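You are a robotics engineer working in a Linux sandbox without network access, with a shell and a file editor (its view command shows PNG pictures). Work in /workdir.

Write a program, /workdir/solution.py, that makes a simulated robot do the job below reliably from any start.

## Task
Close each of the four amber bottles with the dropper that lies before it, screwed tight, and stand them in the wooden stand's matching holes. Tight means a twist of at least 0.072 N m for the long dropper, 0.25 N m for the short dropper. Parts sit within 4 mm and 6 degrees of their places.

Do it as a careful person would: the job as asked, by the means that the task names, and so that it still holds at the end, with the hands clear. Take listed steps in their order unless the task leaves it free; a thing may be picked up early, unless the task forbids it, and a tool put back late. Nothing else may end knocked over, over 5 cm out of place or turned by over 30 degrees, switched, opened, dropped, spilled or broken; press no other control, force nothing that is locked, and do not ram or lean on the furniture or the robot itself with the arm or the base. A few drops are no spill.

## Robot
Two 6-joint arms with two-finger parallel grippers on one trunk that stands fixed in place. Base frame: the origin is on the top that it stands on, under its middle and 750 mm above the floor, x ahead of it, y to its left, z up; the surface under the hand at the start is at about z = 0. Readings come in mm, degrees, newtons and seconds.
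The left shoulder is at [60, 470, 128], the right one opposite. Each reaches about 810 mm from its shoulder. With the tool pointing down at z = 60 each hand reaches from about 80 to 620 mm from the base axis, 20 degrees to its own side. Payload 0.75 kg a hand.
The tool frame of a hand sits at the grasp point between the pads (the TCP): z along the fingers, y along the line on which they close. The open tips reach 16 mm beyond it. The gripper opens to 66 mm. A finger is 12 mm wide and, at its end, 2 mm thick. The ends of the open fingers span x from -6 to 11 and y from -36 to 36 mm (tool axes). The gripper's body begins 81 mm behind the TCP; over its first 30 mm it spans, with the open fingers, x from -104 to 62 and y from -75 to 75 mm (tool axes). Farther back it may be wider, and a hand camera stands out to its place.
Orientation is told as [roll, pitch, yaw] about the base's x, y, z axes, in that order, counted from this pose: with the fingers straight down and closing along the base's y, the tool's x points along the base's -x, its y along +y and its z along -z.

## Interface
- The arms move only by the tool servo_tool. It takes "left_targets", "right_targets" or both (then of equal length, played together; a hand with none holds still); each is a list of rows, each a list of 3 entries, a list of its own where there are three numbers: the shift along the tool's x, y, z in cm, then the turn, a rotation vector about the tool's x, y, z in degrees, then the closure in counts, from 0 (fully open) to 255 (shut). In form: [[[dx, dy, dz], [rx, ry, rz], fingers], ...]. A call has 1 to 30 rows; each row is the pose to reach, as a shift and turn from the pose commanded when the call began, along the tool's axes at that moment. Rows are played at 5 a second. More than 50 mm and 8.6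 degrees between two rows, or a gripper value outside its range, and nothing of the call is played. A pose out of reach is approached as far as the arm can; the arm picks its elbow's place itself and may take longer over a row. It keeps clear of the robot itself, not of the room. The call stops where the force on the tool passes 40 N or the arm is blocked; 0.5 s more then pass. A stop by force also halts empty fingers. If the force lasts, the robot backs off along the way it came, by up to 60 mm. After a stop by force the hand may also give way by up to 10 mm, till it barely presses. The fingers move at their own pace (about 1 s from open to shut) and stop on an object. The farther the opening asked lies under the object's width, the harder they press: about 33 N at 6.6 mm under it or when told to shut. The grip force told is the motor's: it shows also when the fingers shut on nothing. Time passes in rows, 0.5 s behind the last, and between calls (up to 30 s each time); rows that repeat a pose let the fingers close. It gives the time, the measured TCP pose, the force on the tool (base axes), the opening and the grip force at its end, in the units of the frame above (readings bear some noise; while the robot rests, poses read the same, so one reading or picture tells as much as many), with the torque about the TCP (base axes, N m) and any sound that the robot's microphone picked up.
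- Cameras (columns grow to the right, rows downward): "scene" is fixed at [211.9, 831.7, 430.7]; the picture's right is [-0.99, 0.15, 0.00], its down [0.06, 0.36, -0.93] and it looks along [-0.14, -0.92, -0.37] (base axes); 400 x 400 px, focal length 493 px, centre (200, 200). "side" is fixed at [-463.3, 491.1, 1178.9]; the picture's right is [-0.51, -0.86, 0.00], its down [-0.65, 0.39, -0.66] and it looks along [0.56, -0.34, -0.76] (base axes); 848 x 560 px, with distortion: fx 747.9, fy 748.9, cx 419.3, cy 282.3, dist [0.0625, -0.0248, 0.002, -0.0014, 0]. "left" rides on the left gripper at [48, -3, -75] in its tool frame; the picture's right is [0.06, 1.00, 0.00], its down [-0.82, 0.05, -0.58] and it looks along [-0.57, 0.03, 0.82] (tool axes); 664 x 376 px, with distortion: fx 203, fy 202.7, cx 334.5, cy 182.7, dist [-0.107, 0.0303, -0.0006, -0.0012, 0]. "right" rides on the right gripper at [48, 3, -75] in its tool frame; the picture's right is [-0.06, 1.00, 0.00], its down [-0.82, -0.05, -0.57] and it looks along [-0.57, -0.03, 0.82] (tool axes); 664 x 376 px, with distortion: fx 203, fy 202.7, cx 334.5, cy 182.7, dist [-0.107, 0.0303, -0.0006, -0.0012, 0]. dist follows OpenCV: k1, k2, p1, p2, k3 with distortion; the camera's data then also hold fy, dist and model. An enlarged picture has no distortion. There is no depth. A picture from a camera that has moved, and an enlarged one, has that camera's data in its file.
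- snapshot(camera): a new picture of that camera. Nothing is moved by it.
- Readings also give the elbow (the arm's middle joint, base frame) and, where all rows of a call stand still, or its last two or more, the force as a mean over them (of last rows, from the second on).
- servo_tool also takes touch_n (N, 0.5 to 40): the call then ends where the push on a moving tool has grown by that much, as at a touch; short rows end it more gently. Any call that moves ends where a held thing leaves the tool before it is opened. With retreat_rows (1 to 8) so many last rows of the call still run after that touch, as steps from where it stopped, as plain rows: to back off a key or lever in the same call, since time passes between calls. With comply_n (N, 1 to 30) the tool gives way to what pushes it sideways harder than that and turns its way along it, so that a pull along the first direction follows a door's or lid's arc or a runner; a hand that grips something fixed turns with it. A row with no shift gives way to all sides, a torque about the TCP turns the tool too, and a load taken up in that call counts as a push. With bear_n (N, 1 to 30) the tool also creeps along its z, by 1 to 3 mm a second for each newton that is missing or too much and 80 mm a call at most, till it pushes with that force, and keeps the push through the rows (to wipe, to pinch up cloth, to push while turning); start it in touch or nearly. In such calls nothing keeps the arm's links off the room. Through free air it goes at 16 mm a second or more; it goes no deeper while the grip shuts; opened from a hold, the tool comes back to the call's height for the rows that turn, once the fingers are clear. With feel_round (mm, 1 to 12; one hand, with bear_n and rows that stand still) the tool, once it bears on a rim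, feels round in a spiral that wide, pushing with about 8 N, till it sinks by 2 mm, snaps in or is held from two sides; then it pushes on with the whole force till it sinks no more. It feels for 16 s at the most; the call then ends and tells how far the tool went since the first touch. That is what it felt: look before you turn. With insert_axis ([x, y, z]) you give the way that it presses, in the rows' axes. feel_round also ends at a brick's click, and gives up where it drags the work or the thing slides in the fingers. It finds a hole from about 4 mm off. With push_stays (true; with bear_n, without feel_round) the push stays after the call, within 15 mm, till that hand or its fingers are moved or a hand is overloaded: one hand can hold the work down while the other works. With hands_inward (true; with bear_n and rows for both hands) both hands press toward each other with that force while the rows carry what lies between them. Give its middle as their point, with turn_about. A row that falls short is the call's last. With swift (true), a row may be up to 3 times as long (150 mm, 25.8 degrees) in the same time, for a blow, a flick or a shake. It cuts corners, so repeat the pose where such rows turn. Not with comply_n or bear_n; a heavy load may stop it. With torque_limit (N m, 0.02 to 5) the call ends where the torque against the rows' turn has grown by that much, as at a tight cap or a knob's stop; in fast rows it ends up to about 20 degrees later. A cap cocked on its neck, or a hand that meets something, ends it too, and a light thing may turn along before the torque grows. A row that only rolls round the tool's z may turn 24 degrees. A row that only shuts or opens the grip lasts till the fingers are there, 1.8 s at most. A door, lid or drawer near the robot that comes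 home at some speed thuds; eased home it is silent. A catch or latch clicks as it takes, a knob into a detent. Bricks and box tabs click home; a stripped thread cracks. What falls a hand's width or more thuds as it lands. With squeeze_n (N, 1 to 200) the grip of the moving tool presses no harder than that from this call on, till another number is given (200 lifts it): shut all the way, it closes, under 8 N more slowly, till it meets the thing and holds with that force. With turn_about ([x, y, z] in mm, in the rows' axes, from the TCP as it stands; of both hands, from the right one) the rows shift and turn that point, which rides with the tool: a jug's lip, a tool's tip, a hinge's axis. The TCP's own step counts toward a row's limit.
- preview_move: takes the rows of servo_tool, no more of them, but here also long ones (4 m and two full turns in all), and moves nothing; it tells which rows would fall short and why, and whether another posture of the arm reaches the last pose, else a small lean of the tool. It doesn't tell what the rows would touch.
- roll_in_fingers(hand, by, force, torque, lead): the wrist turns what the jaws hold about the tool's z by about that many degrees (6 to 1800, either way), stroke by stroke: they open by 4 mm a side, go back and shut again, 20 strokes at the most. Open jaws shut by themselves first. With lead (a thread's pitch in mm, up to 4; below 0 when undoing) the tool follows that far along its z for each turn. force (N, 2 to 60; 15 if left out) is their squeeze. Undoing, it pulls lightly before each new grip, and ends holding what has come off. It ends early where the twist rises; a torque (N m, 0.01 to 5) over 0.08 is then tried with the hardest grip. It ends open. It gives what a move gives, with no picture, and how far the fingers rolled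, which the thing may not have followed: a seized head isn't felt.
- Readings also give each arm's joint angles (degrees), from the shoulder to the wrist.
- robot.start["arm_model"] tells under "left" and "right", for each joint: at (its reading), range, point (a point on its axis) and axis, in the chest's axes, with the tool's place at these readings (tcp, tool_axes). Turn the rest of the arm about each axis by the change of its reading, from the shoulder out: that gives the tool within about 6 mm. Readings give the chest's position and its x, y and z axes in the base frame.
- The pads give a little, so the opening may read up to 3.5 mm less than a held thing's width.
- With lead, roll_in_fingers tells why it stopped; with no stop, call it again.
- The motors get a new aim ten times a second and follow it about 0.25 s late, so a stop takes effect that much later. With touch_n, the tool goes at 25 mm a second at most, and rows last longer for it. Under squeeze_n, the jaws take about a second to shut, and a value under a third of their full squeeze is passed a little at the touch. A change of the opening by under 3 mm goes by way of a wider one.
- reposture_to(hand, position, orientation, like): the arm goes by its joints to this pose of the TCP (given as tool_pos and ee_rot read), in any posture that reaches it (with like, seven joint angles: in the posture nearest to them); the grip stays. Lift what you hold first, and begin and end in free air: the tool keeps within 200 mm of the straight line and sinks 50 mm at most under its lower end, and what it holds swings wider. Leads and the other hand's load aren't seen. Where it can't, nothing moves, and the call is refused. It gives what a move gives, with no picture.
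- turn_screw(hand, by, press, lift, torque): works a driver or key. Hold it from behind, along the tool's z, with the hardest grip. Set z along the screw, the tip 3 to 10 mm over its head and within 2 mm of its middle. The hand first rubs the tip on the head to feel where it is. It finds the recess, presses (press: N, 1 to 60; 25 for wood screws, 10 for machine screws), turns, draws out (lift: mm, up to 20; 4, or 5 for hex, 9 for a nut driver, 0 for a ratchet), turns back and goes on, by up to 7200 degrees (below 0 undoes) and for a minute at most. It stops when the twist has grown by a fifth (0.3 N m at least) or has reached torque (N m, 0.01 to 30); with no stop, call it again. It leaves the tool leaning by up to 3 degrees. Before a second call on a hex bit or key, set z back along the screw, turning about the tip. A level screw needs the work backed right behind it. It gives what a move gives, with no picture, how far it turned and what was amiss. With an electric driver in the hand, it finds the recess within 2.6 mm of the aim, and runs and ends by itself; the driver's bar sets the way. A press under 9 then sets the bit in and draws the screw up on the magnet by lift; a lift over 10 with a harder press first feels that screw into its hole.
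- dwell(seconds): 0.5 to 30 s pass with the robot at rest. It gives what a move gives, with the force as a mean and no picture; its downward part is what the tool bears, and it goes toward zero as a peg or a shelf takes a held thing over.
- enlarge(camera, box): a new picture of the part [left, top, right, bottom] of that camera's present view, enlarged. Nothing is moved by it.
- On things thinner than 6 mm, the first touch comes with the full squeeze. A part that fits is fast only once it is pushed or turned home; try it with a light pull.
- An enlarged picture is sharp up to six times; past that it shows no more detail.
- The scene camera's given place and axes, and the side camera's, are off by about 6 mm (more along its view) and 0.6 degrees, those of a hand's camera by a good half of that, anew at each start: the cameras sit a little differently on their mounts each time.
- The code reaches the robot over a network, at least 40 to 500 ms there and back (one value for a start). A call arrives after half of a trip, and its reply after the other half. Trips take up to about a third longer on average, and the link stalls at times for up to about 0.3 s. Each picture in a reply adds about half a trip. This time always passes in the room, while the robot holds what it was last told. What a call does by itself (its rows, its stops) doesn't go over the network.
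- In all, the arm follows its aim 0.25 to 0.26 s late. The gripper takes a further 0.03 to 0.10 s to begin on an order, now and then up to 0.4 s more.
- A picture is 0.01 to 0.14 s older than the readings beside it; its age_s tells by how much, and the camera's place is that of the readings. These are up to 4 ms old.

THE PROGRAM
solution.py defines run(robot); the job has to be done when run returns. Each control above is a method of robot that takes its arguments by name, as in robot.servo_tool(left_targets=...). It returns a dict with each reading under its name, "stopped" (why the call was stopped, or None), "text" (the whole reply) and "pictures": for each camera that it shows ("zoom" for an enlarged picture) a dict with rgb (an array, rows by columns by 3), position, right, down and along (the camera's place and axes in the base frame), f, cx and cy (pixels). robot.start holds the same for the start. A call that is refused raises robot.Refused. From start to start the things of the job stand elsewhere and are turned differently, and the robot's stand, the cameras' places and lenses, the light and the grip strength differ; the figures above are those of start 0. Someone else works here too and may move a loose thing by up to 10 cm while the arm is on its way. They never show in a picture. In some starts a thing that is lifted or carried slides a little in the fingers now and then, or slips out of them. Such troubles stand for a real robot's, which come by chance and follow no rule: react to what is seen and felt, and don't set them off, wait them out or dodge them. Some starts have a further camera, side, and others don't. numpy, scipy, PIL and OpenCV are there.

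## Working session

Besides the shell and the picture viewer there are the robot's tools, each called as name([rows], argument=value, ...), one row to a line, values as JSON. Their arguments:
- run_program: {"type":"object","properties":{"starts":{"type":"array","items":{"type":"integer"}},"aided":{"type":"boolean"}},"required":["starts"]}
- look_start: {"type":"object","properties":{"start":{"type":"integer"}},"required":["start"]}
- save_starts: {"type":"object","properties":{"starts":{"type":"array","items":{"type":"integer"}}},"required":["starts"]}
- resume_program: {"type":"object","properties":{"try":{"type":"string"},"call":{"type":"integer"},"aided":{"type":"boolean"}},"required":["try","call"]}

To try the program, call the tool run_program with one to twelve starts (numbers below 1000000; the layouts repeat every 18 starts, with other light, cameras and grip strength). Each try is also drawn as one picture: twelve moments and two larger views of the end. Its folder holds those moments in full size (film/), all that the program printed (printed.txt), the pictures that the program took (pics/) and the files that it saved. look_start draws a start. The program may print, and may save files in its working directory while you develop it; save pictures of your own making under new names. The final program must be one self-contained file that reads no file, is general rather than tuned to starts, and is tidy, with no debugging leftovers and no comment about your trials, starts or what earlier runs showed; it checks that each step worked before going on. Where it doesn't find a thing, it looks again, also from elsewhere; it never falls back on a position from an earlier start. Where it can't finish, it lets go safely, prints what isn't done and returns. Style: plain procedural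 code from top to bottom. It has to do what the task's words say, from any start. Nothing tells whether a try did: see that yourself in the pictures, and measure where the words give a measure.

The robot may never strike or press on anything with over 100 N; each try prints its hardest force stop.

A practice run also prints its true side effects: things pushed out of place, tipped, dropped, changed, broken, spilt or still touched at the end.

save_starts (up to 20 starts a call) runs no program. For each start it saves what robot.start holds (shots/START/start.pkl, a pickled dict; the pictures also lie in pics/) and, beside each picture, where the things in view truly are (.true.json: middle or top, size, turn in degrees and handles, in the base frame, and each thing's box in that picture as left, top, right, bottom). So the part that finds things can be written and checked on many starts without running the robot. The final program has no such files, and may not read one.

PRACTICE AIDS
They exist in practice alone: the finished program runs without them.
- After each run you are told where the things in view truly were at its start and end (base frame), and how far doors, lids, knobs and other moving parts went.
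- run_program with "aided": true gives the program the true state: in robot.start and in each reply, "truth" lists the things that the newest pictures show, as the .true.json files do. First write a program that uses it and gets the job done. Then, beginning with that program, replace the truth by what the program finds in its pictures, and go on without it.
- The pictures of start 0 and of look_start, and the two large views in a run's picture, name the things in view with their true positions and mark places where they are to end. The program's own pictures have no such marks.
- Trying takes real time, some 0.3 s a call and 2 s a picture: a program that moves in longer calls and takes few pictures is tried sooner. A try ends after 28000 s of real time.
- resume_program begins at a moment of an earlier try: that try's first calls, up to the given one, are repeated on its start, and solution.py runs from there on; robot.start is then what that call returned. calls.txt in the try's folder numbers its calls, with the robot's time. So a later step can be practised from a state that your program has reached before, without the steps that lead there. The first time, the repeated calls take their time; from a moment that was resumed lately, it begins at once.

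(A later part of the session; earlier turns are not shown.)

run_program(starts=[0,4,16,7,10], aided=true)

```text
start 0: the program ran to its end; ended at 534 s after 326 calls; force stops 0; side effects: bottle large/cap is still touched; picture: runs/010_start0/film.png
truly, at the start (base frame, mm): large dropper bottle middle [65.0, 204.0, 56.0], turned -177.0 degrees; slim dropper bottle middle [284.0, 280.0, 29.0], turned -142.0 degrees; squat dropper bottle middle [217.0, 357.0, 28.0], turned -135.0 degrees; squat dropper bottle middle [132.0, 9.0, 28.0], turned 111.0 degrees; long dropper middle [172.0, 251.0, 8.0], turned -80.0 degrees; short dropper middle [193.0, 118.0, 10.0], turned -137.0 degrees; short dropper middle [294.0, 105.0, 10.0], turned -108.0 degrees; short dropper middle [183.0, -111.0, 10.0], turned -111.0 degrees; oil pump middle [512.0, -520.0, 183.0], slid to -0.0 (shut 0.0, open 15.0); jojoba pump bottle middle [525.0, -520.0, 80.0], turned -90.0 degrees; small beaker middle [350.0, -550.0, 34.0], turned -60.0 degrees; wooden bottle stand middle [350.0, -360.0, 12.0], turned -90.0 degrees; small funnel middle [448.0, -653.0, 25.0], turned -50.0 degrees; glass stirring rod middle [215.0, -500.0, 3.0], turned -82.0 degrees; perfume cap middle [463.0, 184.0, 159.0], turned -82.0 degrees; large beaker middle [540.0, -685.0, 48.0], turned 110.0 degrees
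truly, at the end (base frame, mm): large dropper bottle middle [356.0, -290.0, 80.0], turned -111.0 degrees; slim dropper bottle middle [284.0, 280.0, 29.0], turned -142.0 degrees; squat dropper bottle middle [217.0, 357.0, 28.0], turned -135.0 degrees; squat dropper bottle middle [132.0, 9.0, 28.0], turned 111.0 degrees; long dropper middle [356.0, -286.0, 97.0], turned 7.0 degrees; short dropper middle [193.0, 118.0, 10.0], turned -137.0 degrees; short dropper middle [294.0, 105.0, 10.0], turned -108.0 degrees; short dropper middle [183.0, -111.0, 10.0], turned -111.0 degrees; wooden bottle stand middle [351.0, -360.0, 12.0], turned -90.0 degrees; oil pump middle [512.0, -520.0, 183.0], slid to -0.0 (shut 0.0, open 15.0); small beaker middle [350.0, -550.0, 34.0], turned -60.0 degrees; glass stirring rod middle [215.0, -500.0, 3.0], turned -82.0 degrees; deodorant cap middle [459.0, 8.0, 100.0], turned -94.0 degrees; jojoba pump bottle middle [525.0, -520.0, 80.0], turned -90.0 degrees; roll-on deodorant middle [459.0, 8.0, 57.0], turned -94.0 degrees; perfume cap middle [463.0, 184.0, 159.0], turned -82.0 degrees
truly, parts that move: oil pump slides from 0 (shut) to 15 (open) mm: -0 at the start, -0 to -0 on the way, -0 at the end; organiser lid turns from 0 (shut) to 67 (open) degrees: -0 at the start, -0 to -0 on the way, -0 at the end; swivel mirror turns from 0 (shut) to 180 (open) degrees: 124.1 at the start, 124.1 to 124.1 on the way, 124.1 at the end; organiser top drawer slides from 0 (shut) to 140 (open) mm: 0 at the start, 0 to 0 on the way, 0 at the end; organiser bottom drawer slides from 0 (shut) to 140 (open) mm: 0 at the start, 0 to 0 on the way, 0 at the end
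the left hand lost the large bottle
the left hand lost the large bottle
the large bottle has not gone into its hole
the large bottle has not gone into its hole

start 4: the program ran to its end; ended at 917 s after 538 calls; force stops 0; side effects: bottle slim is still touched; bottle slim/cap is still touched; picture: runs/010_start4/film.png
truly, at the start (base frame, mm): large dropper bottle middle [179.0, 351.0, 56.0], turned 41.0 degrees; slim dropper bottle middle [189.0, 127.0, 29.0], turned -69.0 degrees; squat dropper bottle middle [203.0, -61.0, 28.0], turned -29.0 degrees; squat dropper bottle middle [293.0, -106.0, 28.0], turned -40.0 degrees; long dropper middle [134.0, 300.0, 8.0], turned -135.0 degrees; short dropper middle [281.0, 212.0, 10.0], turned -112.0 degrees; short dropper middle [270.0, 108.0, 10.0], turned -113.0 degrees; short dropper middle [376.0, -92.0, 10.0], turned -87.0 degrees; perfume cap middle [463.0, 184.0, 159.0], turned -82.0 degrees; perfume bottle middle [463.0, 184.0, 111.0], turned -82.0 degrees; deodorant cap middle [459.0, 8.0, 100.0], turned -94.0 degrees; organiser lid middle [493.0, 168.0, 121.0], turned to -0.0 degrees (shut 0.0, open 67.0); swivel mirror middle [546.0, 169.0, 239.0], turned to 124.1 degrees (shut 0.0, open 180.0); organiser top drawer middle [496.0, 169.0, 80.0], slid to 0.0 (shut 0.0, open 140.0); roll-on deodorant middle [459.0, 8.0, 57.0], turned -94.0 degrees; make-up organiser middle [505.0, 168.0, 129.0], turned -90.0 degrees
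truly, at the end (base frame, mm): large dropper bottle middle [349.0, -284.0, 62.0], turned 68.0 degrees; slim dropper bottle middle [241.0, 54.0, 166.0], turned -69.0 degrees; squat dropper bottle middle [203.0, -61.0, 28.0], turned -29.0 degrees; squat dropper bottle middle [293.0, -106.0, 28.0], turned -40.0 degrees; long dropper middle [349.0, -284.0, 79.0], turned 84.0 degrees; short dropper middle [241.0, 68.0, 175.0], turned 24.0 degrees; short dropper middle [270.0, 108.0, 10.0], turned -113.0 degrees; short dropper middle [376.0, -92.0, 10.0], turned -87.0 degrees; deodorant cap middle [459.0, 8.0, 100.0], turned -94.0 degrees; roll-on deodorant middle [459.0, 8.0, 57.0], turned -94.0 degrees; perfume cap middle [463.0, 184.0, 159.0], turned -82.0 degrees; perfume bottle middle [463.0, 184.0, 111.0], turned -82.0 degrees; organiser lid middle [493.0, 168.0, 121.0], turned to -0.0 degrees (shut 0.0, open 67.0); organiser top drawer middle [496.0, 169.0, 80.0], slid to 0.0 (shut 0.0, open 140.0); organiser bottom drawer middle [495.0, 169.0, 23.0], slid to 0.0 (shut 0.0, open 140.0); lip balm middle [492.0, 180.0, 21.0], turned -90.0 degrees
truly, parts that move: organiser lid turns from 0 (shut) to 67 (open) degrees: -0 at the start, -0 to -0 on the way, -0 at the end; swivel mirror turns from 0 (shut) to 180 (open) degrees: 124.1 at the start, 124.1 to 124.1 on the way, 124.1 at the end; organiser top drawer slides from 0 (shut) to 140 (open) mm: 0 at the start, 0 to 0 on the way, 0 at the end; oil pump slides from 0 (shut) to 15 (open) mm: -0 at the start, -0 to -0 on the way, -0 at the end; organiser bottom drawer slides from 0 (shut) to 140 (open) mm: 0 at the start, 0 to 0 on the way, 0 at the end
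the left hand lost the large bottle
the left hand lost the slim bottle
the left hand lost the slim bottle
the left hand lost the slim bottle
the left hand lost the slim bottle

start 16: the program ran to its end; ended at 425 s after 270 calls; force stops 0; side effects: bottle large is still touched; picture: runs/010_start16/film.png
truly, at the start (base frame, mm): large dropper bottle middle [198.0, 280.0, 56.0], turned -141.0 degrees; slim dropper bottle middle [297.0, 55.0, 29.0], turned -173.0 degrees; squat dropper bottle middle [303.0, -120.0, 28.0], turned -140.0 degrees; squat dropper bottle middle [110.0, 38.0, 28.0], turned 25.0 degrees; long dropper middle [235.0, 379.0, 8.0], turned -74.0 degrees; short dropper middle [392.0, 241.0, 10.0], turned -128.0 degrees; short dropper middle [198.0, 48.0, 10.0], turned -86.0 degrees; short dropper middle [250.0, -22.0, 10.0], turned -74.0 degrees; deodorant cap middle [509.0, 58.0, 100.0], turned -94.0 degrees; roll-on deodorant middle [509.0, 58.0, 57.0], turned -94.0 degrees; perfume cap middle [513.0, 234.0, 159.0], turned -82.0 degrees; perfume bottle middle [513.0, 234.0, 111.0], turned -82.0 degrees; organiser lid middle [543.0, 218.0, 121.0], turned to -0.0 degrees (shut 0.0, open 67.0); swivel mirror middle [596.0, 219.0, 239.0], turned to 124.1 degrees (shut 0.0, open 180.0); wooden bottle stand middle [400.0, -310.0, 12.0], turned -90.0 degrees; organiser top drawer middle [546.0, 219.0, 80.0], slid to 0.0 (shut 0.0, open 140.0)
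truly, at the end (base frame, mm): large dropper bottle middle [260.0, 28.0, 140.0], turned -167.0 degrees; slim dropper bottle middle [297.0, 55.0, 29.0], turned -173.0 degrees; squat dropper bottle middle [303.0, -120.0, 28.0], turned -140.0 degrees; squat dropper bottle middle [110.0, 38.0, 28.0], turned 25.0 degrees; long dropper middle [261.0, 41.0, 151.0], turned -14.0 degrees; short dropper middle [392.0, 241.0, 10.0], turned -128.0 degrees; short dropper middle [198.0, 48.0, 10.0], turned -86.0 degrees; short dropper middle [250.0, -22.0, 10.0], turned -74.0 degrees; deodorant cap middle [509.0, 58.0, 100.0], turned -94.0 degrees; roll-on deodorant middle [509.0, 58.0, 57.0], turned -94.0 degrees; perfume cap middle [513.0, 234.0, 159.0], turned -82.0 degrees; perfume bottle middle [513.0, 234.0, 111.0], turned -82.0 degrees; organiser lid middle [543.0, 218.0, 121.0], turned to -0.0 degrees (shut 0.0, open 67.0); organiser top drawer middle [546.0, 219.0, 80.0], slid to 0.0 (shut 0.0, open 140.0); organiser bottom drawer middle [545.0, 219.0, 23.0], slid to 0.0 (shut 0.0, open 140.0); swivel mirror middle [596.0, 219.0, 239.0], turned to 124.1 degrees (shut 0.0, open 180.0)
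truly, parts that move: organiser lid turns from 0 (shut) to 67 (open) degrees: -0 at the start, -0 to -0 on the way, -0 at the end; swivel mirror turns from 0 (shut) to 180 (open) degrees: 124.1 at the start, 124.1 to 124.1 on the way, 124.1 at the end; organiser top drawer slides from 0 (shut) to 140 (open) mm: 0 at the start, 0 to 0 on the way, 0 at the end; oil pump slides from 0 (shut) to 15 (open) mm: -0 at the start, -0 to -0 on the way, -0 at the end; organiser bottom drawer slides from 0 (shut) to 140 (open) mm: 0 at the start, 0 to 0 on the way, 0 at the end
the stem and the neck are not seen clearly
the stem does not line up with the neck
the left hand lost the large bottle
the left hand lost the large bottle

start 7: the program ran to its end; ended at 445 s after 269 calls; force stops 0; side effects: bottle large is still touched; picture: runs/010_start7/film.png
truly, at the start (base frame, mm): large dropper bottle middle [166.0, 202.0, 56.0], turned -106.0 degrees; slim dropper bottle middle [237.0, 418.0, 29.0], turned 116.0 degrees; squat dropper bottle middle [419.0, 273.0, 28.0], turned -12.0 degrees; squat dropper bottle middle [195.0, 6.0, 28.0], turned 72.0 degrees; long dropper middle [238.0, 315.0, 8.0], turned -89.0 degrees; short dropper middle [320.0, 248.0, 10.0], turned -121.0 degrees; short dropper middle [325.0, 168.0, 10.0], turned -119.0 degrees; short dropper middle [300.0, 11.0, 10.0], turned -71.0 degrees; perfume cap middle [513.0, 234.0, 159.0], turned -82.0 degrees; deodorant cap middle [509.0, 58.0, 100.0], turned -94.0 degrees; perfume bottle middle [513.0, 234.0, 111.0], turned -82.0 degrees; roll-on deodorant middle [509.0, 58.0, 57.0], turned -94.0 degrees; organiser lid middle [543.0, 218.0, 121.0], turned to -0.0 degrees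 (shut 0.0, open 67.0); swivel mirror middle [596.0, 219.0, 239.0], turned to 124.1 degrees (shut 0.0, open 180.0); organiser top drawer middle [546.0, 219.0, 80.0], slid to 0.0 (shut 0.0, open 140.0); make-up organiser middle [554.0, 218.0, 129.0], turned -90.0 degrees
truly, at the end (base frame, mm): large dropper bottle middle [256.0, -250.0, 191.0], turned -110.0 degrees; slim dropper bottle middle [237.0, 418.0, 29.0], turned 116.0 degrees; squat dropper bottle middle [419.0, 273.0, 28.0], turned -12.0 degrees; squat dropper bottle middle [195.0, 6.0, 28.0], turned 72.0 degrees; long dropper middle [256.0, -260.0, 205.0], turned -36.0 degrees; short dropper middle [320.0, 248.0, 10.0], turned -121.0 degrees; short dropper middle [325.0, 168.0, 10.0], turned -119.0 degrees; short dropper middle [300.0, 11.0, 10.0], turned -71.0 degrees; wooden bottle stand middle [400.0, -310.0, 12.0], turned -90.0 degrees; deodorant cap middle [509.0, 58.0, 100.0], turned -94.0 degrees; glass stirring rod middle [265.0, -450.0, 3.0], turned -82.0 degrees; roll-on deodorant middle [509.0, 58.0, 57.0], turned -94.0 degrees; small beaker middle [400.0, -500.0, 34.0], turned -60.0 degrees; oil pump middle [562.0, -470.0, 183.0], slid to -0.0 (shut 0.0, open 15.0); perfume cap middle [513.0, 234.0, 159.0], turned -82.0 degrees; perfume bottle middle [513.0, 234.0, 111.0], turned -82.0 degrees
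truly, parts that move: organiser lid turns from 0 (shut) to 67 (open) degrees: -0 at the start, -0 to -0 on the way, -0 at the end; swivel mirror turns from 0 (shut) to 180 (open) degrees: 124.1 at the start, 124.1 to 124.1 on the way, 124.1 at the end; organiser top drawer slides from 0 (shut) to 140 (open) mm: 0 at the start, 0 to 0 on the way, 0 at the end; oil pump slides from 0 (shut) to 15 (open) mm: -0 at the start, -0 to -0 on the way, -0 at the end; organiser bottom drawer slides from 0 (shut) to 140 (open) mm: 0 at the start, 0 to 0 on the way, 0 at the end
the left hand lost the large bottle
the dropper is not on the large bottle
the long dropper is nowhere to be seen
the long dropper is nowhere to be seen

start 10: the program ran to its end; ended at 526 s after 330 calls; force stops 0; side effects: bottle large is still touched; bottle large/cap is still touched; picture: runs/010_start10/film.png
truly, at the start (base frame, mm): large dropper bottle middle [132.0, 72.0, 56.0], turned -143.0 degrees; slim dropper bottle middle [216.0, 175.0, 29.0], turned 126.0 degrees; squat dropper bottle middle [265.0, 3.0, 28.0], turned 32.0 degrees; squat dropper bottle middle [403.0, 15.0, 28.0], turned 51.0 degrees; long dropper middle [187.0, 250.0, 8.0], turned -77.0 degrees; short dropper middle [330.0, 274.0, 10.0], turned -135.0 degrees; short dropper middle [384.0, 153.0, 10.0], turned -127.0 degrees; short dropper middle [355.0, 58.0, 10.0], turned -68.0 degrees; perfume cap middle [513.0, 234.0, 159.0], turned -82.0 degrees; deodorant cap middle [509.0, 58.0, 100.0], turned -94.0 degrees; wooden bottle stand middle [400.0, -310.0, 12.0], turned -90.0 degrees; perfume bottle middle [513.0, 234.0, 111.0], turned -82.0 degrees; roll-on deodorant middle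 [509.0, 58.0, 57.0], turned -94.0 degrees; organiser lid middle [543.0, 218.0, 121.0], turned to -0.0 degrees (shut 0.0, open 67.0); swivel mirror middle [596.0, 219.0, 239.0], turned to 124.1 degrees (shut 0.0, open 180.0); organiser top drawer middle [546.0, 219.0, 80.0], slid to 0.0 (shut 0.0, open 140.0)
truly, at the end (base frame, mm): large dropper bottle middle [254.0, 34.0, 150.0], turned -149.0 degrees; slim dropper bottle middle [216.0, 175.0, 29.0], turned 126.0 degrees; squat dropper bottle middle [265.0, 3.0, 28.0], turned 32.0 degrees; squat dropper bottle middle [403.0, 15.0, 28.0], turned 51.0 degrees; long dropper middle [254.0, 48.0, 160.0], turned 39.0 degrees; short dropper middle [330.0, 274.0, 10.0], turned -135.0 degrees; short dropper middle [384.0, 153.0, 10.0], turned -127.0 degrees; short dropper middle [355.0, 58.0, 10.0], turned -68.0 degrees; deodorant cap middle [509.0, 58.0, 100.0], turned -94.0 degrees; roll-on deodorant middle [509.0, 58.0, 57.0], turned -94.0 degrees; perfume cap middle [513.0, 234.0, 159.0], turned -82.0 degrees; perfume bottle middle [513.0, 234.0, 111.0], turned -82.0 degrees; organiser lid middle [543.0, 218.0, 121.0], turned to -0.0 degrees (shut 0.0, open 67.0); organiser top drawer middle [546.0, 219.0, 80.0], slid to 0.0 (shut 0.0, open 140.0); organiser bottom drawer middle [545.0, 219.0, 23.0], slid to 0.0 (shut 0.0, open 140.0); make-up organiser middle [555.0, 218.0, 129.0], turned -90.0 degrees
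truly, parts that move: organiser lid turns from 0 (shut) to 67 (open) degrees: -0 at the start, -0 to -0 on the way, -0 at the end; swivel mirror turns from 0 (shut) to 180 (open) degrees: 124.1 at the start, 124.1 to 124.1 on the way, 124.1 at the end; organiser top drawer slides from 0 (shut) to 140 (open) mm: 0 at the start, 0 to 0 on the way, 0 at the end; oil pump slides from 0 (shut) to 15 (open) mm: -0 at the start, -0 to -0 on the way, -0 at the end; organiser bottom drawer slides from 0 (shut) to 140 (open) mm: 0 at the start, 0 to 0 on the way, 0 at the end
the left hand lost the large bottle
the left hand lost the large bottle
the left hand lost the large bottle
the left hand lost the large bottle
```

```bash
cd /workdir; sed -n '/=====/,$p' runs/010_start0/dbg.txt | cut -c1-175
```

```text
[70 130s] ===== 0 large
[71 133s] pick left large 0 0 18.0
[75 139s] sight large 0.94 [ 0.2 -0.4 -0.3] <large err [-2.9 -0.6 -0.5] tilt 1.0/0>
[79 145s] at grasp [-0.3 -0.3 -0.9] <large err [-2.9 -0.6 -0.5] tilt 1.0/0>
[80 147s] gripped left 16.3
[87 162s] side 0.77 [-2.4  1.4  3.1] <large err [-4.2  3.9  1.3] tilt 1.5/0>
[89 164s] side 0.57 [-2.2  1.3  3.1] <large err [-3.8  3.7  1.3] tilt 1.6/0>
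[94 171s] gripped right 38.3
[98 178s] pick left cap 0 0 18.0
[102 184s] sight cap 0.86 [3.1 1.5 0.1] <long  err [-0.6  0.8 -0.7] tilt 85.1/85 az 7.3/10.0>
[104 187s] at grasp [-0.2  0.3 -0.8] <long  err [-0.6  0.8 -0.7] tilt 85.1/85 az 7.3/10.0>
[105 188s] gripped left 20.5
[108 192s] held right 0.57 [-0.6 -1.1  2.2] [ 0.2 -0.2  0. ] <large err [-5.3  3.6  2.6] tilt 0.3/1> <large err [-4.   2.8  4.8] tilt 0.6/1>
[116 208s]  stem left 0.6663074 [-0.6 -1.8]
[116 208s]  stem right 0.84080976 [6.6 4.9]
[116 208s] line up 0.48 [-6.7  6.  -0.1] [-4.9  2.4 -0.1] [  7.3  -6.1 -14.8] <gap 109.4 xy [-7.  2.] tilt 2/1 yaw 139> 118.66
[120 212s]  stem left 0.6956244 [5.  1.5]
[120 212s]  stem right 0.86149865 [-0.  -0.1]
[120 212s] line up 0.67 [-0.1  8.2 -0.1] [ 0.1  2.3 -0. ] [  0.4  -8.9 -23.5] <gap 94.4 xy [ 0. -4.] tilt 1/1 yaw 139> 128.17
[126 218s]  stem left 0.6505868 [-6.9 -3.1]
[126 218s]  stem right 0.5808684 [-1.2  0.5]
[126 218s] line up 0.56 [ 1.3 -9.7  0.1] [-0.5 -3.5  0. ] [ 0.5 11.4 23.4] <gap 71.4 xy [ 0. -8.] tilt 6/1 yaw 139> 80.84
[130 222s]  stem left 0.57309437 [0.4 1.5]
[130 222s]  stem right 0.8722358 [ 1.  -0.5]
[130 222s] line up 0.46 [-1.   1.6 -0. ] [ 0.5  1.6 -0. ] [ 0.1 -2.  -4.5] <gap 95.4 xy [-1. -1.] tilt 2/1 yaw 139> 109.56
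[134 227s]  stem left 0.34064895 [0.5 0.5]
[134 227s]  stem right 0.7775622 [-0.4 -0.5]
[134 227s] line up 0.36 [ 0.4  0.3 -0. ] [0.5 0.2 0. ] [0.3 0.3 6.4] <gap 10.4 xy [ 1. -3.] tilt 2/1 yaw 139> 16.93
[137 231s] over lip [ 0.3 -0.7  0. ] <gap -0.6 xy [ 0. -2.] tilt 2/1 yaw 138>
[138 233s] down [ 6.7 -1.3  1.2] <gap -0.6 xy [ 0. -3.] tilt 1/1 yaw 138>
[140 236s] released <gap -1.6 xy [-1.  3.] tilt 12/0 yaw 139>
[147 248s] cap 0.96 [0.3 5.1 3.5] 11.64 <long  err [ 0.3  5.1 -5.8] tilt 11.8/14> <gap -1.6 xy [0. 2.] tilt 14/2 yaw 139>
[152 255s]   X grip q6 -149.7 tq 0.02 0.08 Fz 7.7 w 20.8 9.6 dz 54.1 <gap -9.6 xy [ 0. -1.] tilt 2/2 yaw 152> 
[153 257s]   X sq8 q6 -102.0 tq -0.02 -0.01 Fz 5.8 w 20.8 9.4 dz 53.6 <gap -10.6 xy [0. 0.] tilt 2/2 yaw 200> 
[154 258s]   X sq8 q6 -54.2 tq 0.07 -0.04 Fz 0.8 w 20.8 9.7 dz 53.2 <gap -10.6 xy [ 0. -1.] tilt 2/2 yaw 247> 
[155 260s]   X sq8 q6 -6.1 tq 0.02 -0.01 Fz 5.1 w 20.8 9.3 dz 52.9 <gap -10.6 xy [ 0. -1.] tilt 2/2 yaw 295> 
[156 262s]   X sq8 q6 41.9 tq 0.04 -0.04 Fz 3.8 w 20.8 9.4 dz 52.9 <gap -11.6 xy [0. 0.] tilt 2/2 yaw 344> 
[157 264s]   X sq8 q6 89.8 tq 0.0 -0.02 Fz 0.9 w 20.8 9.4 dz 52.3 <gap -11.6 xy [-1. -1.] tilt 2/2 yaw 33> 
[158 265s]   X sq8 q6 138.0 tq 0.02 -0.02 Fz -0.7 w 20.8 9.6 dz 51.8 <gap -11.6 xy [0. 0.] tilt 2/2 yaw 82> 
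[164 275s]   X grip q6 -149.8 tq -0.01 0.03 Fz 7.6 w 20.7 6.5 dz 53.8 <gap -12.6 xy [0. 0.] tilt 2/2 yaw 81> 
[165 277s]   X sq8 q6 -102.2 tq 0.03 -0.03 Fz 4.9 w 20.7 6.4 dz 53.3 <gap -12.6 xy [0. 0.] tilt 2/2 yaw 128> 
[166 278s]   X sq8 q6 -54.3 tq 0.02 0.01 Fz 7.9 w 20.7 6.6 dz 52.9 <gap -13.6 xy [-1.  0.] tilt 2/2 yaw 176> 
[167 280s]   X sq8 q6 -6.6 tq 0.08 0.06 Fz 2.1 w 20.7 6.9 dz 52.7 <gap -13.6 xy [0. 0.] tilt 2/2 yaw 224> 
[168 282s]   X sq8 q6 41.4 tq 0.13 -0.02 Fz 0.0 w 20.7 7.7 dz 52.0 <gap -13.6 xy [0. 0.] tilt 2/2 yaw 238> 
[169 284s]   X sq8 q6 90.0 tq 0.0 0.0 Fz 1.6 w 15.8 9.2 dz 52.3 <gap -13.6 xy [0. 0.] tilt 2/2 yaw 239> 
[170 286s]   X sq8 q6 137.8 tq 0.01 0.02 Fz 1.4 w 0.9 4.2 dz 52.7 <gap -13.6 xy [0. 1.] tilt 2/2 yaw 240> 
[175 294s]   X grip q6 -150.7 tq -0.01 0.03 Fz -0.8 w 19.9 9.2 dz 53.7 <gap -13.6 xy [0. 0.] tilt 1/1 yaw 239> 
[177 297s]   X sq8 q6 -139.1 tq 0.05 0.05 Fz 2.4 w 19.3 6.6 dz 53.9 <gap -13.6 xy [0. 1.] tilt 1/1 yaw 240> 
[178 300s]   X sq8 lim q6 -115.0 tq 0.03 0.06 Fz 0.6 w 12.7 7.8 dz 53.8 <gap -13.6 xy [0. 0.] tilt 2/2 yaw 240> 
[180 304s] STOP stopped in row 6 (left hand): the held thing left the tool; the commanded pose is now the measured one
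[180 304s]   X sq12 q6 -103.1 tq 0.03 0.03 Fz -2.0 w 0.1 26.1 dz 54.8 <gap -13.6 xy [0. 0.] tilt 2/2 yaw 239> ['stopped in row 6 (left hand): the held thing left the tool; the
[181 306s]   X sq12 lim q6 -79.3 tq 0.05 -0.02 Fz -4.4 w 0.1 25.8 dz 55.0 <gap -12.6 xy [0. 1.] tilt 2/2 yaw 239> 
[183 309s]   X sq16 q6 -67.3 tq 0.0 0.08 Fz -0.2 w 0.1 25.6 dz 55.4 <gap -13.6 xy [0. 1.] tilt 2/3 yaw 240> 
[184 312s]   X sq16 lim q6 -43.3 tq 0.02 0.03 Fz -2.3 w 0.1 26.5 dz 55.7 <gap -13.6 xy [0. 1.] tilt 3/3 yaw 240> 
[186 315s]   X sq22 q6 -31.4 tq -0.03 -0.04 Fz -2.0 w 0.1 26.1 dz 55.6 <gap -13.6 xy [1. 1.] tilt 3/3 yaw 239> 
[187 318s]   X sq22 lim q6 -7.5 tq -0.01 -0.03 Fz 1.4 w 0.1 26.3 dz 55.5 <gap -13.6 xy [0. 1.] tilt 3/3 yaw 239> 
[189 320s]   X sq200 q6 4.7 tq 0.0 0.0 Fz -4.2 w 0.1 25.7 dz 55.6 <gap -13.6 xy [0. 1.] tilt 3/3 yaw 239> 
[190 323s]   X sq200 lim q6 28.6 tq 0.04 0.05 Fz -1.9 w 0.1 25.5 dz 55.0 <gap -13.6 xy [0. 1.] tilt 3/3 yaw 240> 
[196 331s] TROUBLE the left hand lost the large bottle
[204 342s] cap 0.9 [0.6 8.6 4.1] 7.67 <long  err [-1.6  4.1  7.7] tilt 8.3/15> <gap -14.6 xy [1. 4.] tilt 15/15 yaw 238>
[209 350s]   X grip q6 -149.2 tq 0.01 0.02 Fz 5.2 w 20.8 5.8 dz 55.2 <gap -14.6 xy [1. 4.] tilt 15/15 yaw 238> 
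[210 352s]   X sq8 q6 -101.7 tq 0.02 -0.03 Fz -0.3 w 19.7 7.0 dz 55.0 <gap -14.6 xy [1. 5.] tilt 15/15 yaw 240> 
[211 353s] STOP stopped in row 5 (left hand): the held thing left the tool; the commanded pose is now the measured one
[211 353s]   X sq8 q6 -77.6 tq 0.01 0.01 Fz -0.8 w 9.5 0.0 dz 54.9 <gap -14.6 xy [0. 4.] tilt 13/13 yaw 240> ['stopped in row 5 (left hand): the held thing left the tool; the 
[219 364s]   X grip q6 -150.2 tq -0.08 -0.02 Fz 0.0 w 20.2 5.3 dz 54.6 <gap -14.6 xy [0. 6.] tilt 20/20 yaw 239> 
[221 368s]   X sq8 q6 -138.7 tq 0.09 -0.08 Fz 0.2 w 19.4 7.2 dz 54.7 <gap -14.6 xy [0. 6.] tilt 20/20 yaw 239> 
[222 371s] STOP stopped in row 10 (left hand): the held thing left the tool; the commanded pose is now the measured one
[222 371s]   X sq8 lim q6 -114.1 tq -0.01 0.07 Fz -0.6 w 0.0 25.8 dz 56.8 <gap -13.6 xy [0. 6.] tilt 20/20 yaw 239> ['stopped in row 10 (left hand): the held thing left the to
[224 374s]   X sq12 q6 -102.5 tq 0.01 0.08 Fz 2.8 w 0.0 25.5 dz 57.1 <gap -14.6 xy [0. 6.] tilt 20/20 yaw 239> 
[225 377s]   X sq12 lim q6 -78.3 tq 0.01 0.05 Fz 2.0 w 0.0 26.2 dz 57.1 <gap -14.6 xy [1. 6.] tilt 21/20 yaw 239> 
[227 379s]   X sq16 q6 -66.3 tq -0.01 0.08 Fz -1.1 w 0.0 26.1 dz 57.2 <gap -14.6 xy [1. 6.] tilt 21/21 yaw 239> 
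[228 382s]   X sq16 lim q6 -42.5 tq 0.02 -0.01 Fz 1.4 w 0.0 25.7 dz 57.3 <gap -13.6 xy [0. 6.] tilt 21/21 yaw 239> 
[230 385s]   X sq22 q6 -30.6 tq 0.05 0.03 Fz -2.4 w 0.0 25.9 dz 57.6 <gap -14.6 xy [0. 6.] tilt 21/21 yaw 239> 
[231 388s]   X sq22 lim q6 -6.5 tq 0.0 0.04 Fz 0.6 w 0.0 26.1 dz 58.4 <gap -14.6 xy [0. 6.] tilt 21/21 yaw 239> 
[233 390s]   X sq200 q6 5.5 tq 0.0 0.02 Fz 0.4 w 0.0 25.8 dz 57.4 <gap -14.6 xy [0. 6.] tilt 21/21 yaw 239> 
[234 393s]   X sq200 lim q6 29.3 tq 0.02 -0.02 Fz -2.0 w 0.0 25.6 dz 57.9 <gap -14.6 xy [0. 6.] tilt 21/21 yaw 239> 
[240 401s] TROUBLE the left hand lost the large bottle
[248 412s] cap 0.7 [-0.9  7.6  1.7] 5.93 <long  err [-1.1 14.4  5.1] tilt 6.3/35> <gap -16.6 xy [ 0. 10.] tilt 35/35 yaw 233>
[253 420s]   X grip q6 -149.3 tq -0.01 -0.02 Fz 5.7 w 19.6 8.5 dz 55.9 <gap -15.6 xy [1. 9.] tilt 34/34 yaw 233> 
[254 422s] STOP stopped in row 5 (left hand): the held thing left the tool; the commanded pose is now the measured one
[254 422s]   X sq8 q6 -101.3 tq -0.01 -0.01 Fz 0.0 w 0.2 9.0 dz 57.7 <gap -16.6 xy [ 0. 10.] tilt 35/35 yaw 232> ['stopped in row 5 (left hand): the held thing left the tool; 
[255 424s]   X sq8 q6 -53.6 tq 0.02 -0.01 Fz 0.9 w 0.2 8.2 dz 57.8 <gap -16.6 xy [ 0. 10.] tilt 35/35 yaw 232> 
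[260 432s] STOP stopped in row 1 (left hand): the held thing left the tool; the commanded pose is now the measured one
[261 433s]   X grip q6 -149.3 tq -0.03 0.0 Fz 2.8 w 0.0 25.7 dz 58.5 <gap -16.6 xy [ 1. 11.] tilt 38/38 yaw 231> 
[263 436s]   X sq8 q6 -137.7 tq 0.02 0.01 Fz 0.6 w 0.0 25.3 dz 58.5 <gap -16.6 xy [ 1. 11.] tilt 38/38 yaw 231> 
[264 438s]   X sq8 lim q6 -113.7 tq 0.02 -0.01 Fz 1.8 w 0.0 25.8 dz 58.6 <gap -16.6 xy [ 0. 10.] tilt 38/38 yaw 231> 
[266 441s]   X sq12 q6 -101.8 tq 0.0 -0.03 Fz -1.1 w 0.0 25.6 dz 58.8 <gap -17.6 xy [ 0. 10.] tilt 38/38 yaw 231> 
[267 444s]   X sq12 lim q6 -77.9 tq 0.01 0.0 Fz -1.1 w 0.0 25.6 dz 59.0 <gap -17.6 xy [ 0. 10.] tilt 38/38 yaw 231> 
[269 447s]   X sq16 q6 -65.9 tq 0.0 -0.05 Fz -1.0 w 0.0 25.8 dz 58.9 <gap -17.6 xy [ 0. 10.] tilt 38/38 yaw 231> 
[270 449s]   X sq16 lim q6 -41.8 tq 0.05 -0.05 Fz -0.9 w 0.0 25.7 dz 59.0 <gap -17.6 xy [ 0. 10.] tilt 38/38 yaw 231> 
[272 452s]   X sq22 q6 -29.9 tq -0.01 0.04 Fz 1.1 w 0.0 25.7 dz 59.1 <gap -17.6 xy [ 1. 10.] tilt 38/38 yaw 231> 
[273 455s]   X sq22 lim q6 -5.8 tq 0.03 0.02 Fz -0.8 w 0.0 25.9 dz 59.2 <gap -17.6 xy [ 0. 11.] tilt 38/38 yaw 231> 
[275 458s]   X sq200 q6 6.1 tq 0.01 0.04 Fz 3.2 w 0.0 25.4 dz 59.3 <gap -17.6 xy [ 1. 11.] tilt 38/38 yaw 231> 
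[276 460s]   X sq200 lim q6 30.3 tq 0.04 0.01 Fz -0.2 w 0.0 25.9 dz 59.3 <gap -16.6 xy [ 1. 10.] tilt 38/38 yaw 231> 
[280 466s] gripped left 19.6
[286 474s] held left 0.44 [29.3  3.   0.4] [  0.9 -14.8   0. ] <large err [-13.   21.2   4.9] tilt 0.1/33> <large err [-6.   7.6  3.5] tilt 14.8/33>
[288 478s] set down [ 0.3 -1.6  8.7] <large err [-6.7  5.9  5.2] tilt 1.2/19>
[289 479s]   T large dropper bottle [246.0, -42.0, 56.0] -131.0 0
[291 486s] pick right large 0 0 18.0
[296 495s] sight large 0.92 [ 13.7 -18.   -0.2] <large err [-2.1  3.  -0.7] tilt 0.5/0>
[299 500s] at grasp [-0.3 -0.4  0.1] <large err [-2.1  3.  -0.7] tilt 0.5/0>
[300 502s] gripped right 20.2
[304 508s] stand [-0.2  2.3  1.6] 168
[305 508s] held right 0.24 [-6.2  1.4 -0.4] [0.7 3.9 0. ] <large err [-2.9  3.9  0.6] tilt 0.5/1> <large err [-3.6  1.4  0. ] tilt 3.5/1>
[307 510s] stand [ 0.2  0.2 -0.7] 129
[308 510s] held right 0.27 [-1.4  5.  -0.6] [3.2 0.7 0. ] <large err [-2.3  3.7  0.5] tilt 0.4/1> <large err [-4.2  2.9 -0.2] tilt 3.6/1>
[310 514s] over hole <foot [ 6.  -0.5 23.5] tilt 2>
[311 515s] down 8.94 <foot [ 6.   1.5 18.5] tilt 0>
[311 515s] TROUBLE the large bottle has not gone into its hole
[317 524s] stand [0.6 0.2 0.9] 155
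[318 524s] held right 0.31 [ 7.6  2.3 -0.4] [ 1.8 -5.3 -0. ] <large err [-4.5  5.2  0.5] tilt 3.5/1> <large err [-5.1  7.6 -0.1] tilt 7.6/1>
[320 526s] stand [-0.1  0.5 -0.9] 132
[321 526s] held right 0.5 [ 9.5 -3.6 -2. ] [-1.9 -6.9  0. ] <large err [-5.2  7.  -1.3] tilt 4.6/6> <large err [-3.6  9.9 -3.9] tilt 7.5/6>
[325 532s] over hole <foot [ 4.  -6.5 28.5] tilt 13>
[326 534s] down 4.61 <foot [ 5.  -5.5 18.5] tilt 13>
[326 534s] TROUBLE the large bottle has not gone into its hole
[326 534s] real 966.77
```

```bash
cd /workdir && wc -l src/*.py dev/*.py && cat src/p1.py
```

```text
   203 src/p1.py
   421 src/p2.py
   230 src/p3.py
   218 src/p4.py
   297 src/p5.py
    11 dev/a2.py
    38 dev/a3.py
    17 dev/a4.py
    24 dev/a5.py
    19 dev/a6.py
    17 dev/a7.py
    18 dev/a8.py
    41 dev/a9.py
    89 dev/base.py
     6 dev/dump.py
    21 dev/e2.py
    37 dev/e3.py
    43 dev/e4.py
    16 dev/lag.py
    10 dev/lag2.py
    13 dev/lay.py
    15 dev/lay2.py
    14 dev/mont.py
    28 dev/off.py
    29 dev/order_views.py
    32 dev/prof.py
     8 dev/replay.py
    20 dev/show.py
    52 dev/sim_views.py
     9 dev/sub.py
    29 dev/t1.py
    13 dev/t2.py
    13 dev/t3.py
   115 dev/vis.py
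    91 dev/wrap.py
    29 dev/x1.py
  2286 total
"""Closes four dropper bottles and stands them in their wooden stand.

Two hands cannot both reach a small bottle on the table, so each one is closed in the air: the
worker hand gives it to the holder hand, fetches the dropper, sets it in and screws it tight.
Poses are 4x4 matrices in the base frame; lengths are in mm and angles in degrees.
"""
from types import SimpleNamespace

import cv2
import numpy as np
from numpy.linalg import inv, norm
from scipy.ndimage import gaussian_filter1d, map_coordinates
from scipy.optimize import least_squares
from scipy.spatial.transform import Rotation

X, Y, Z = np.eye(3)
DOWN = np.diag([-1.0, 1.0, -1.0])

# The arm. Joints: waist, shoulder, elbow, forearm roll, wrist, hand roll.
UPPER_ARM, FOREARM, HAND = 305.9, 300.0, 199.7
LOWEST = np.array([-170, -85, 12, -168, 20, -170])
HIGHEST = np.array([170, 76, 150, 168, 122, 170])
SLACK = np.array([0.1, 0.5, 0.35, 0.11, 0.11, 0.14])  # how far friction keeps a joint behind its aim
OPEN, TIPS = 66.0, 16.0

world = SimpleNamespace()


class Trouble(Exception):
    """A step did not work."""


# ---------------------------------------------------------------- geometry

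def unit(vectors):
    return vectors / (norm(vectors, axis=-1, keepdims=True) + 1e-12)


def turn(vector):
    return cv2.Rodrigues(np.radians(np.array(vector, float)))[0]


def turn_of(axes):
    return Rotation.from_matrix(axes).as_rotvec(degrees=True)


def frame(place, axes=np.eye(3)):
    pose = np.eye(4)
    pose[:3, :3], pose[:3, 3] = axes, place
    return pose


def carry(pose, points):
    return np.asarray(points) @ pose[:3, :3].T + pose[:3, 3]


def raised(pose, height):
    return frame(height * Z) @ pose


def bearing(vector):
    return np.degrees(np.arctan2(vector[1], vector[0]))


def angle_between(a, b):
    return np.degrees(np.arctan2(norm(np.cross(a, b)), a @ b))


def pointing(azimuth, pitch=90, roll=0):
    """Tool axes that point along an azimuth, `pitch` below the horizontal."""
    return turn(azimuth * Z) @ turn((90 + pitch) * Y) @ turn(roll * Z)


def forward(arm, q):
    """The TCP's pose at joint angles q."""
    waist, forearm = turn(q[0] * Z), turn((q[1] + q[2]) * Y)
    wrist = arm.shoulder + waist @ (UPPER_ARM * turn(q[1] * Y)[:, 2] + FOREARM * forearm[:, 2])
    axes = waist @ forearm @ turn(q[3] * Z) @ turn(q[4] * Y) @ turn(q[5] * Z)
    return frame(wrist + HAND * axes[:, 2], axes)


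def joints_for(arm, pose):
    """The joint angles of a pose, with the elbow up and the wrist bent forward."""
    wrist = pose[:3, 3] - HAND * pose[:3, 2] - arm.shoulder
    cosine = (wrist @ wrist - UPPER_ARM ** 2 - FOREARM ** 2) / (2 * UPPER_ARM * FOREARM)
    elbow = np.arccos(np.clip(cosine, -1, 1))
    shoulder = (np.arctan2(norm(wrist[:2]), wrist[2])
                - np.arctan2(FOREARM * np.sin(elbow), UPPER_ARM + FOREARM * np.cos(elbow)))
    rest = (turn(bearing(wrist) * Z) @ turn(np.degrees(shoulder + elbow) * Y)).T @ pose[:3, :3]
    return np.array([bearing(wrist), np.degrees(shoulder), np.degrees(elbow), bearing(rest[:, 2]),
                     angle_between(rest[:, 2], Z), bearing([-rest[2, 0], rest[2, 1]])])


def within_reach(arm, pose, margin=0):
    q = joints_for(arm, pose) - arm.offset
    return bool(np.all((q > LOWEST + margin) & (q < HIGHEST - margin)))


# ---------------------------------------------------------------- moving

def note(reply):
    """Keeps the readings of a reply."""
    for arm in world.arms:
        axes = Rotation.from_euler('xyz', reply[arm.name + '_ee_rot'], degrees=True).as_matrix()
        arm.read = joints_for(arm, frame(reply[arm.name + '_tool_pos'], axes @ DOWN))
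        arm.width = reply[arm.name + '_gripper_width']
    return reply


def servo(arm, rows, **options):
    """Plays rows of (shift, turn) from the pose commanded last. Checks that nothing held was lost."""
    rows = [[(np.array(shift) / 10).tolist(), np.array(swivel, float).tolist(), arm.grip] for shift, swivel in rows]
    reply = note(world.robot.servo_tool(**{arm.name + '_targets': rows}, **options))
    if reply['stopped']:
        arm.side = np.zeros(6)
    for hand in world.arms:
        if hand.load and hand.width < 8:
            lost, hand.load = hand.load, None
            lost.pose, lost.missing = tool(hand) @ hand.hold, other(hand).load is not lost
            raise Trouble(f'the {hand.name} hand lost the {lost.name}')
    return reply


def other(arm):
    return world.arms[arm is world.arms[0]]


def tool(arm):
    """Where the TCP truly is: the readings, corrected by the calibration."""
    return forward(arm, arm.read + arm.offset)


def steps_between(a, b, stride):
    shift, swivel = norm(b[:3, 3] - a[:3, 3]), norm(turn_of(a[:3, :3].T @ b[:3, :3]))
    return int(max(shift / stride, swivel / 7.5)) + 1


def play(arm, path):
    """Leads the arm through a list of joint angles, aiming each joint ahead by its slack."""
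    while path:
        q, side = arm.read, arm.side
        aim = q + SLACK * side
        back, rows = inv(forward(arm, aim)), []
        while path and len(rows) < 22:
            goal, path = path[0] - arm.offset, path[1:]
            side = np.clip(side + (goal - q) / 0.04, -1, 1)
            q, last, aim = goal, aim, goal + SLACK * side
            count = steps_between(forward(arm, last), forward(arm, aim), 45)
            for between in np.linspace(last, aim, count + 1)[1:]:
                step = back @ forward(arm, between)
                rows.append((step[:3, 3], turn_of(step[:3, :3])))
        arm.side = side
        if servo(arm, rows + rows[-1:] * (0 if path else 2))['stopped']:
            raise Trouble(f'the {arm.name} arm was stopped')


def glide(arm, pose, stride=30):
    """Moves the TCP along a straight line, `stride` mm a row. Tells how far short of the pose it ends."""
    start = tool(arm)
    shift, swivel = pose[:3, 3] - start[:3, 3], turn_of(pose[:3, :3] @ start[:3, :3].T)
    parts = np.linspace(0, 1, steps_between(start, pose, stride) + 1)[1:]
    poses = [frame(start[:3, 3] + part * shift, turn(part * swivel) @ start[:3, :3]) for part in parts]
    play(arm, [joints_for(arm, between) for between in poses])
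    return norm(tool(arm)[:3, 3] - pose[:3, 3])


def joint_path(arm, start, end):
    count = 1
    while True:
        path = list(np.linspace(start, end, count + 1))
        poses = [forward(arm, q) for q in path]
        if all(steps_between(a, b, 36) == 1 for a, b in zip(poses, poses[1:])):
            return path[1:]
        count += 1 + count // 8


def swing(arm, *poses):
    """Moves through free air joint by joint, by way of the given poses."""
    stops = [arm.read + arm.offset] + [joints_for(arm, pose) for pose in poses]
    play(arm, [q for a, b in zip(stops, stops[1:]) for q in joint_path(arm, a, b)])
    if norm(tool(arm)[:3, 3] - poses[-1][:3, 3]) > 20:
        raise Trouble(f'the {arm.name} arm was held up on its way')


def settle(arm, pose, tolerance=1.0):
    """Works off what friction has left of a move in free air."""
    for _ in range(3):
        error = inv(tool(arm)) @ pose
        if norm(error[:3, 3]) < tolerance and norm(turn_of(error[:3, :3])) < 0.6 * tolerance:
            return
        glide(arm, pose)


def roll(arm, angle, pace=23, press=0, **options):
    """Rolls the hand to an angle of its last joint, `pace` degrees a row, pressed `press` mm ahead."""
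    parts = np.linspace(0, angle - arm.read[5], int(abs(angle - arm.read[5]) / pace) + 2)
    return servo(arm, [(press * Z, part * Z) for part in parts], **options)


def fingers(arm, opening, squeeze=200):
    """Sets the fingers' opening; 0 shuts them on what is between them."""
    arm.grip = max(int(round(255 * (1 - opening / OPEN))), 0)
    servo(arm, np.zeros((2, 2, 3)), squeeze_n=squeeze)
```

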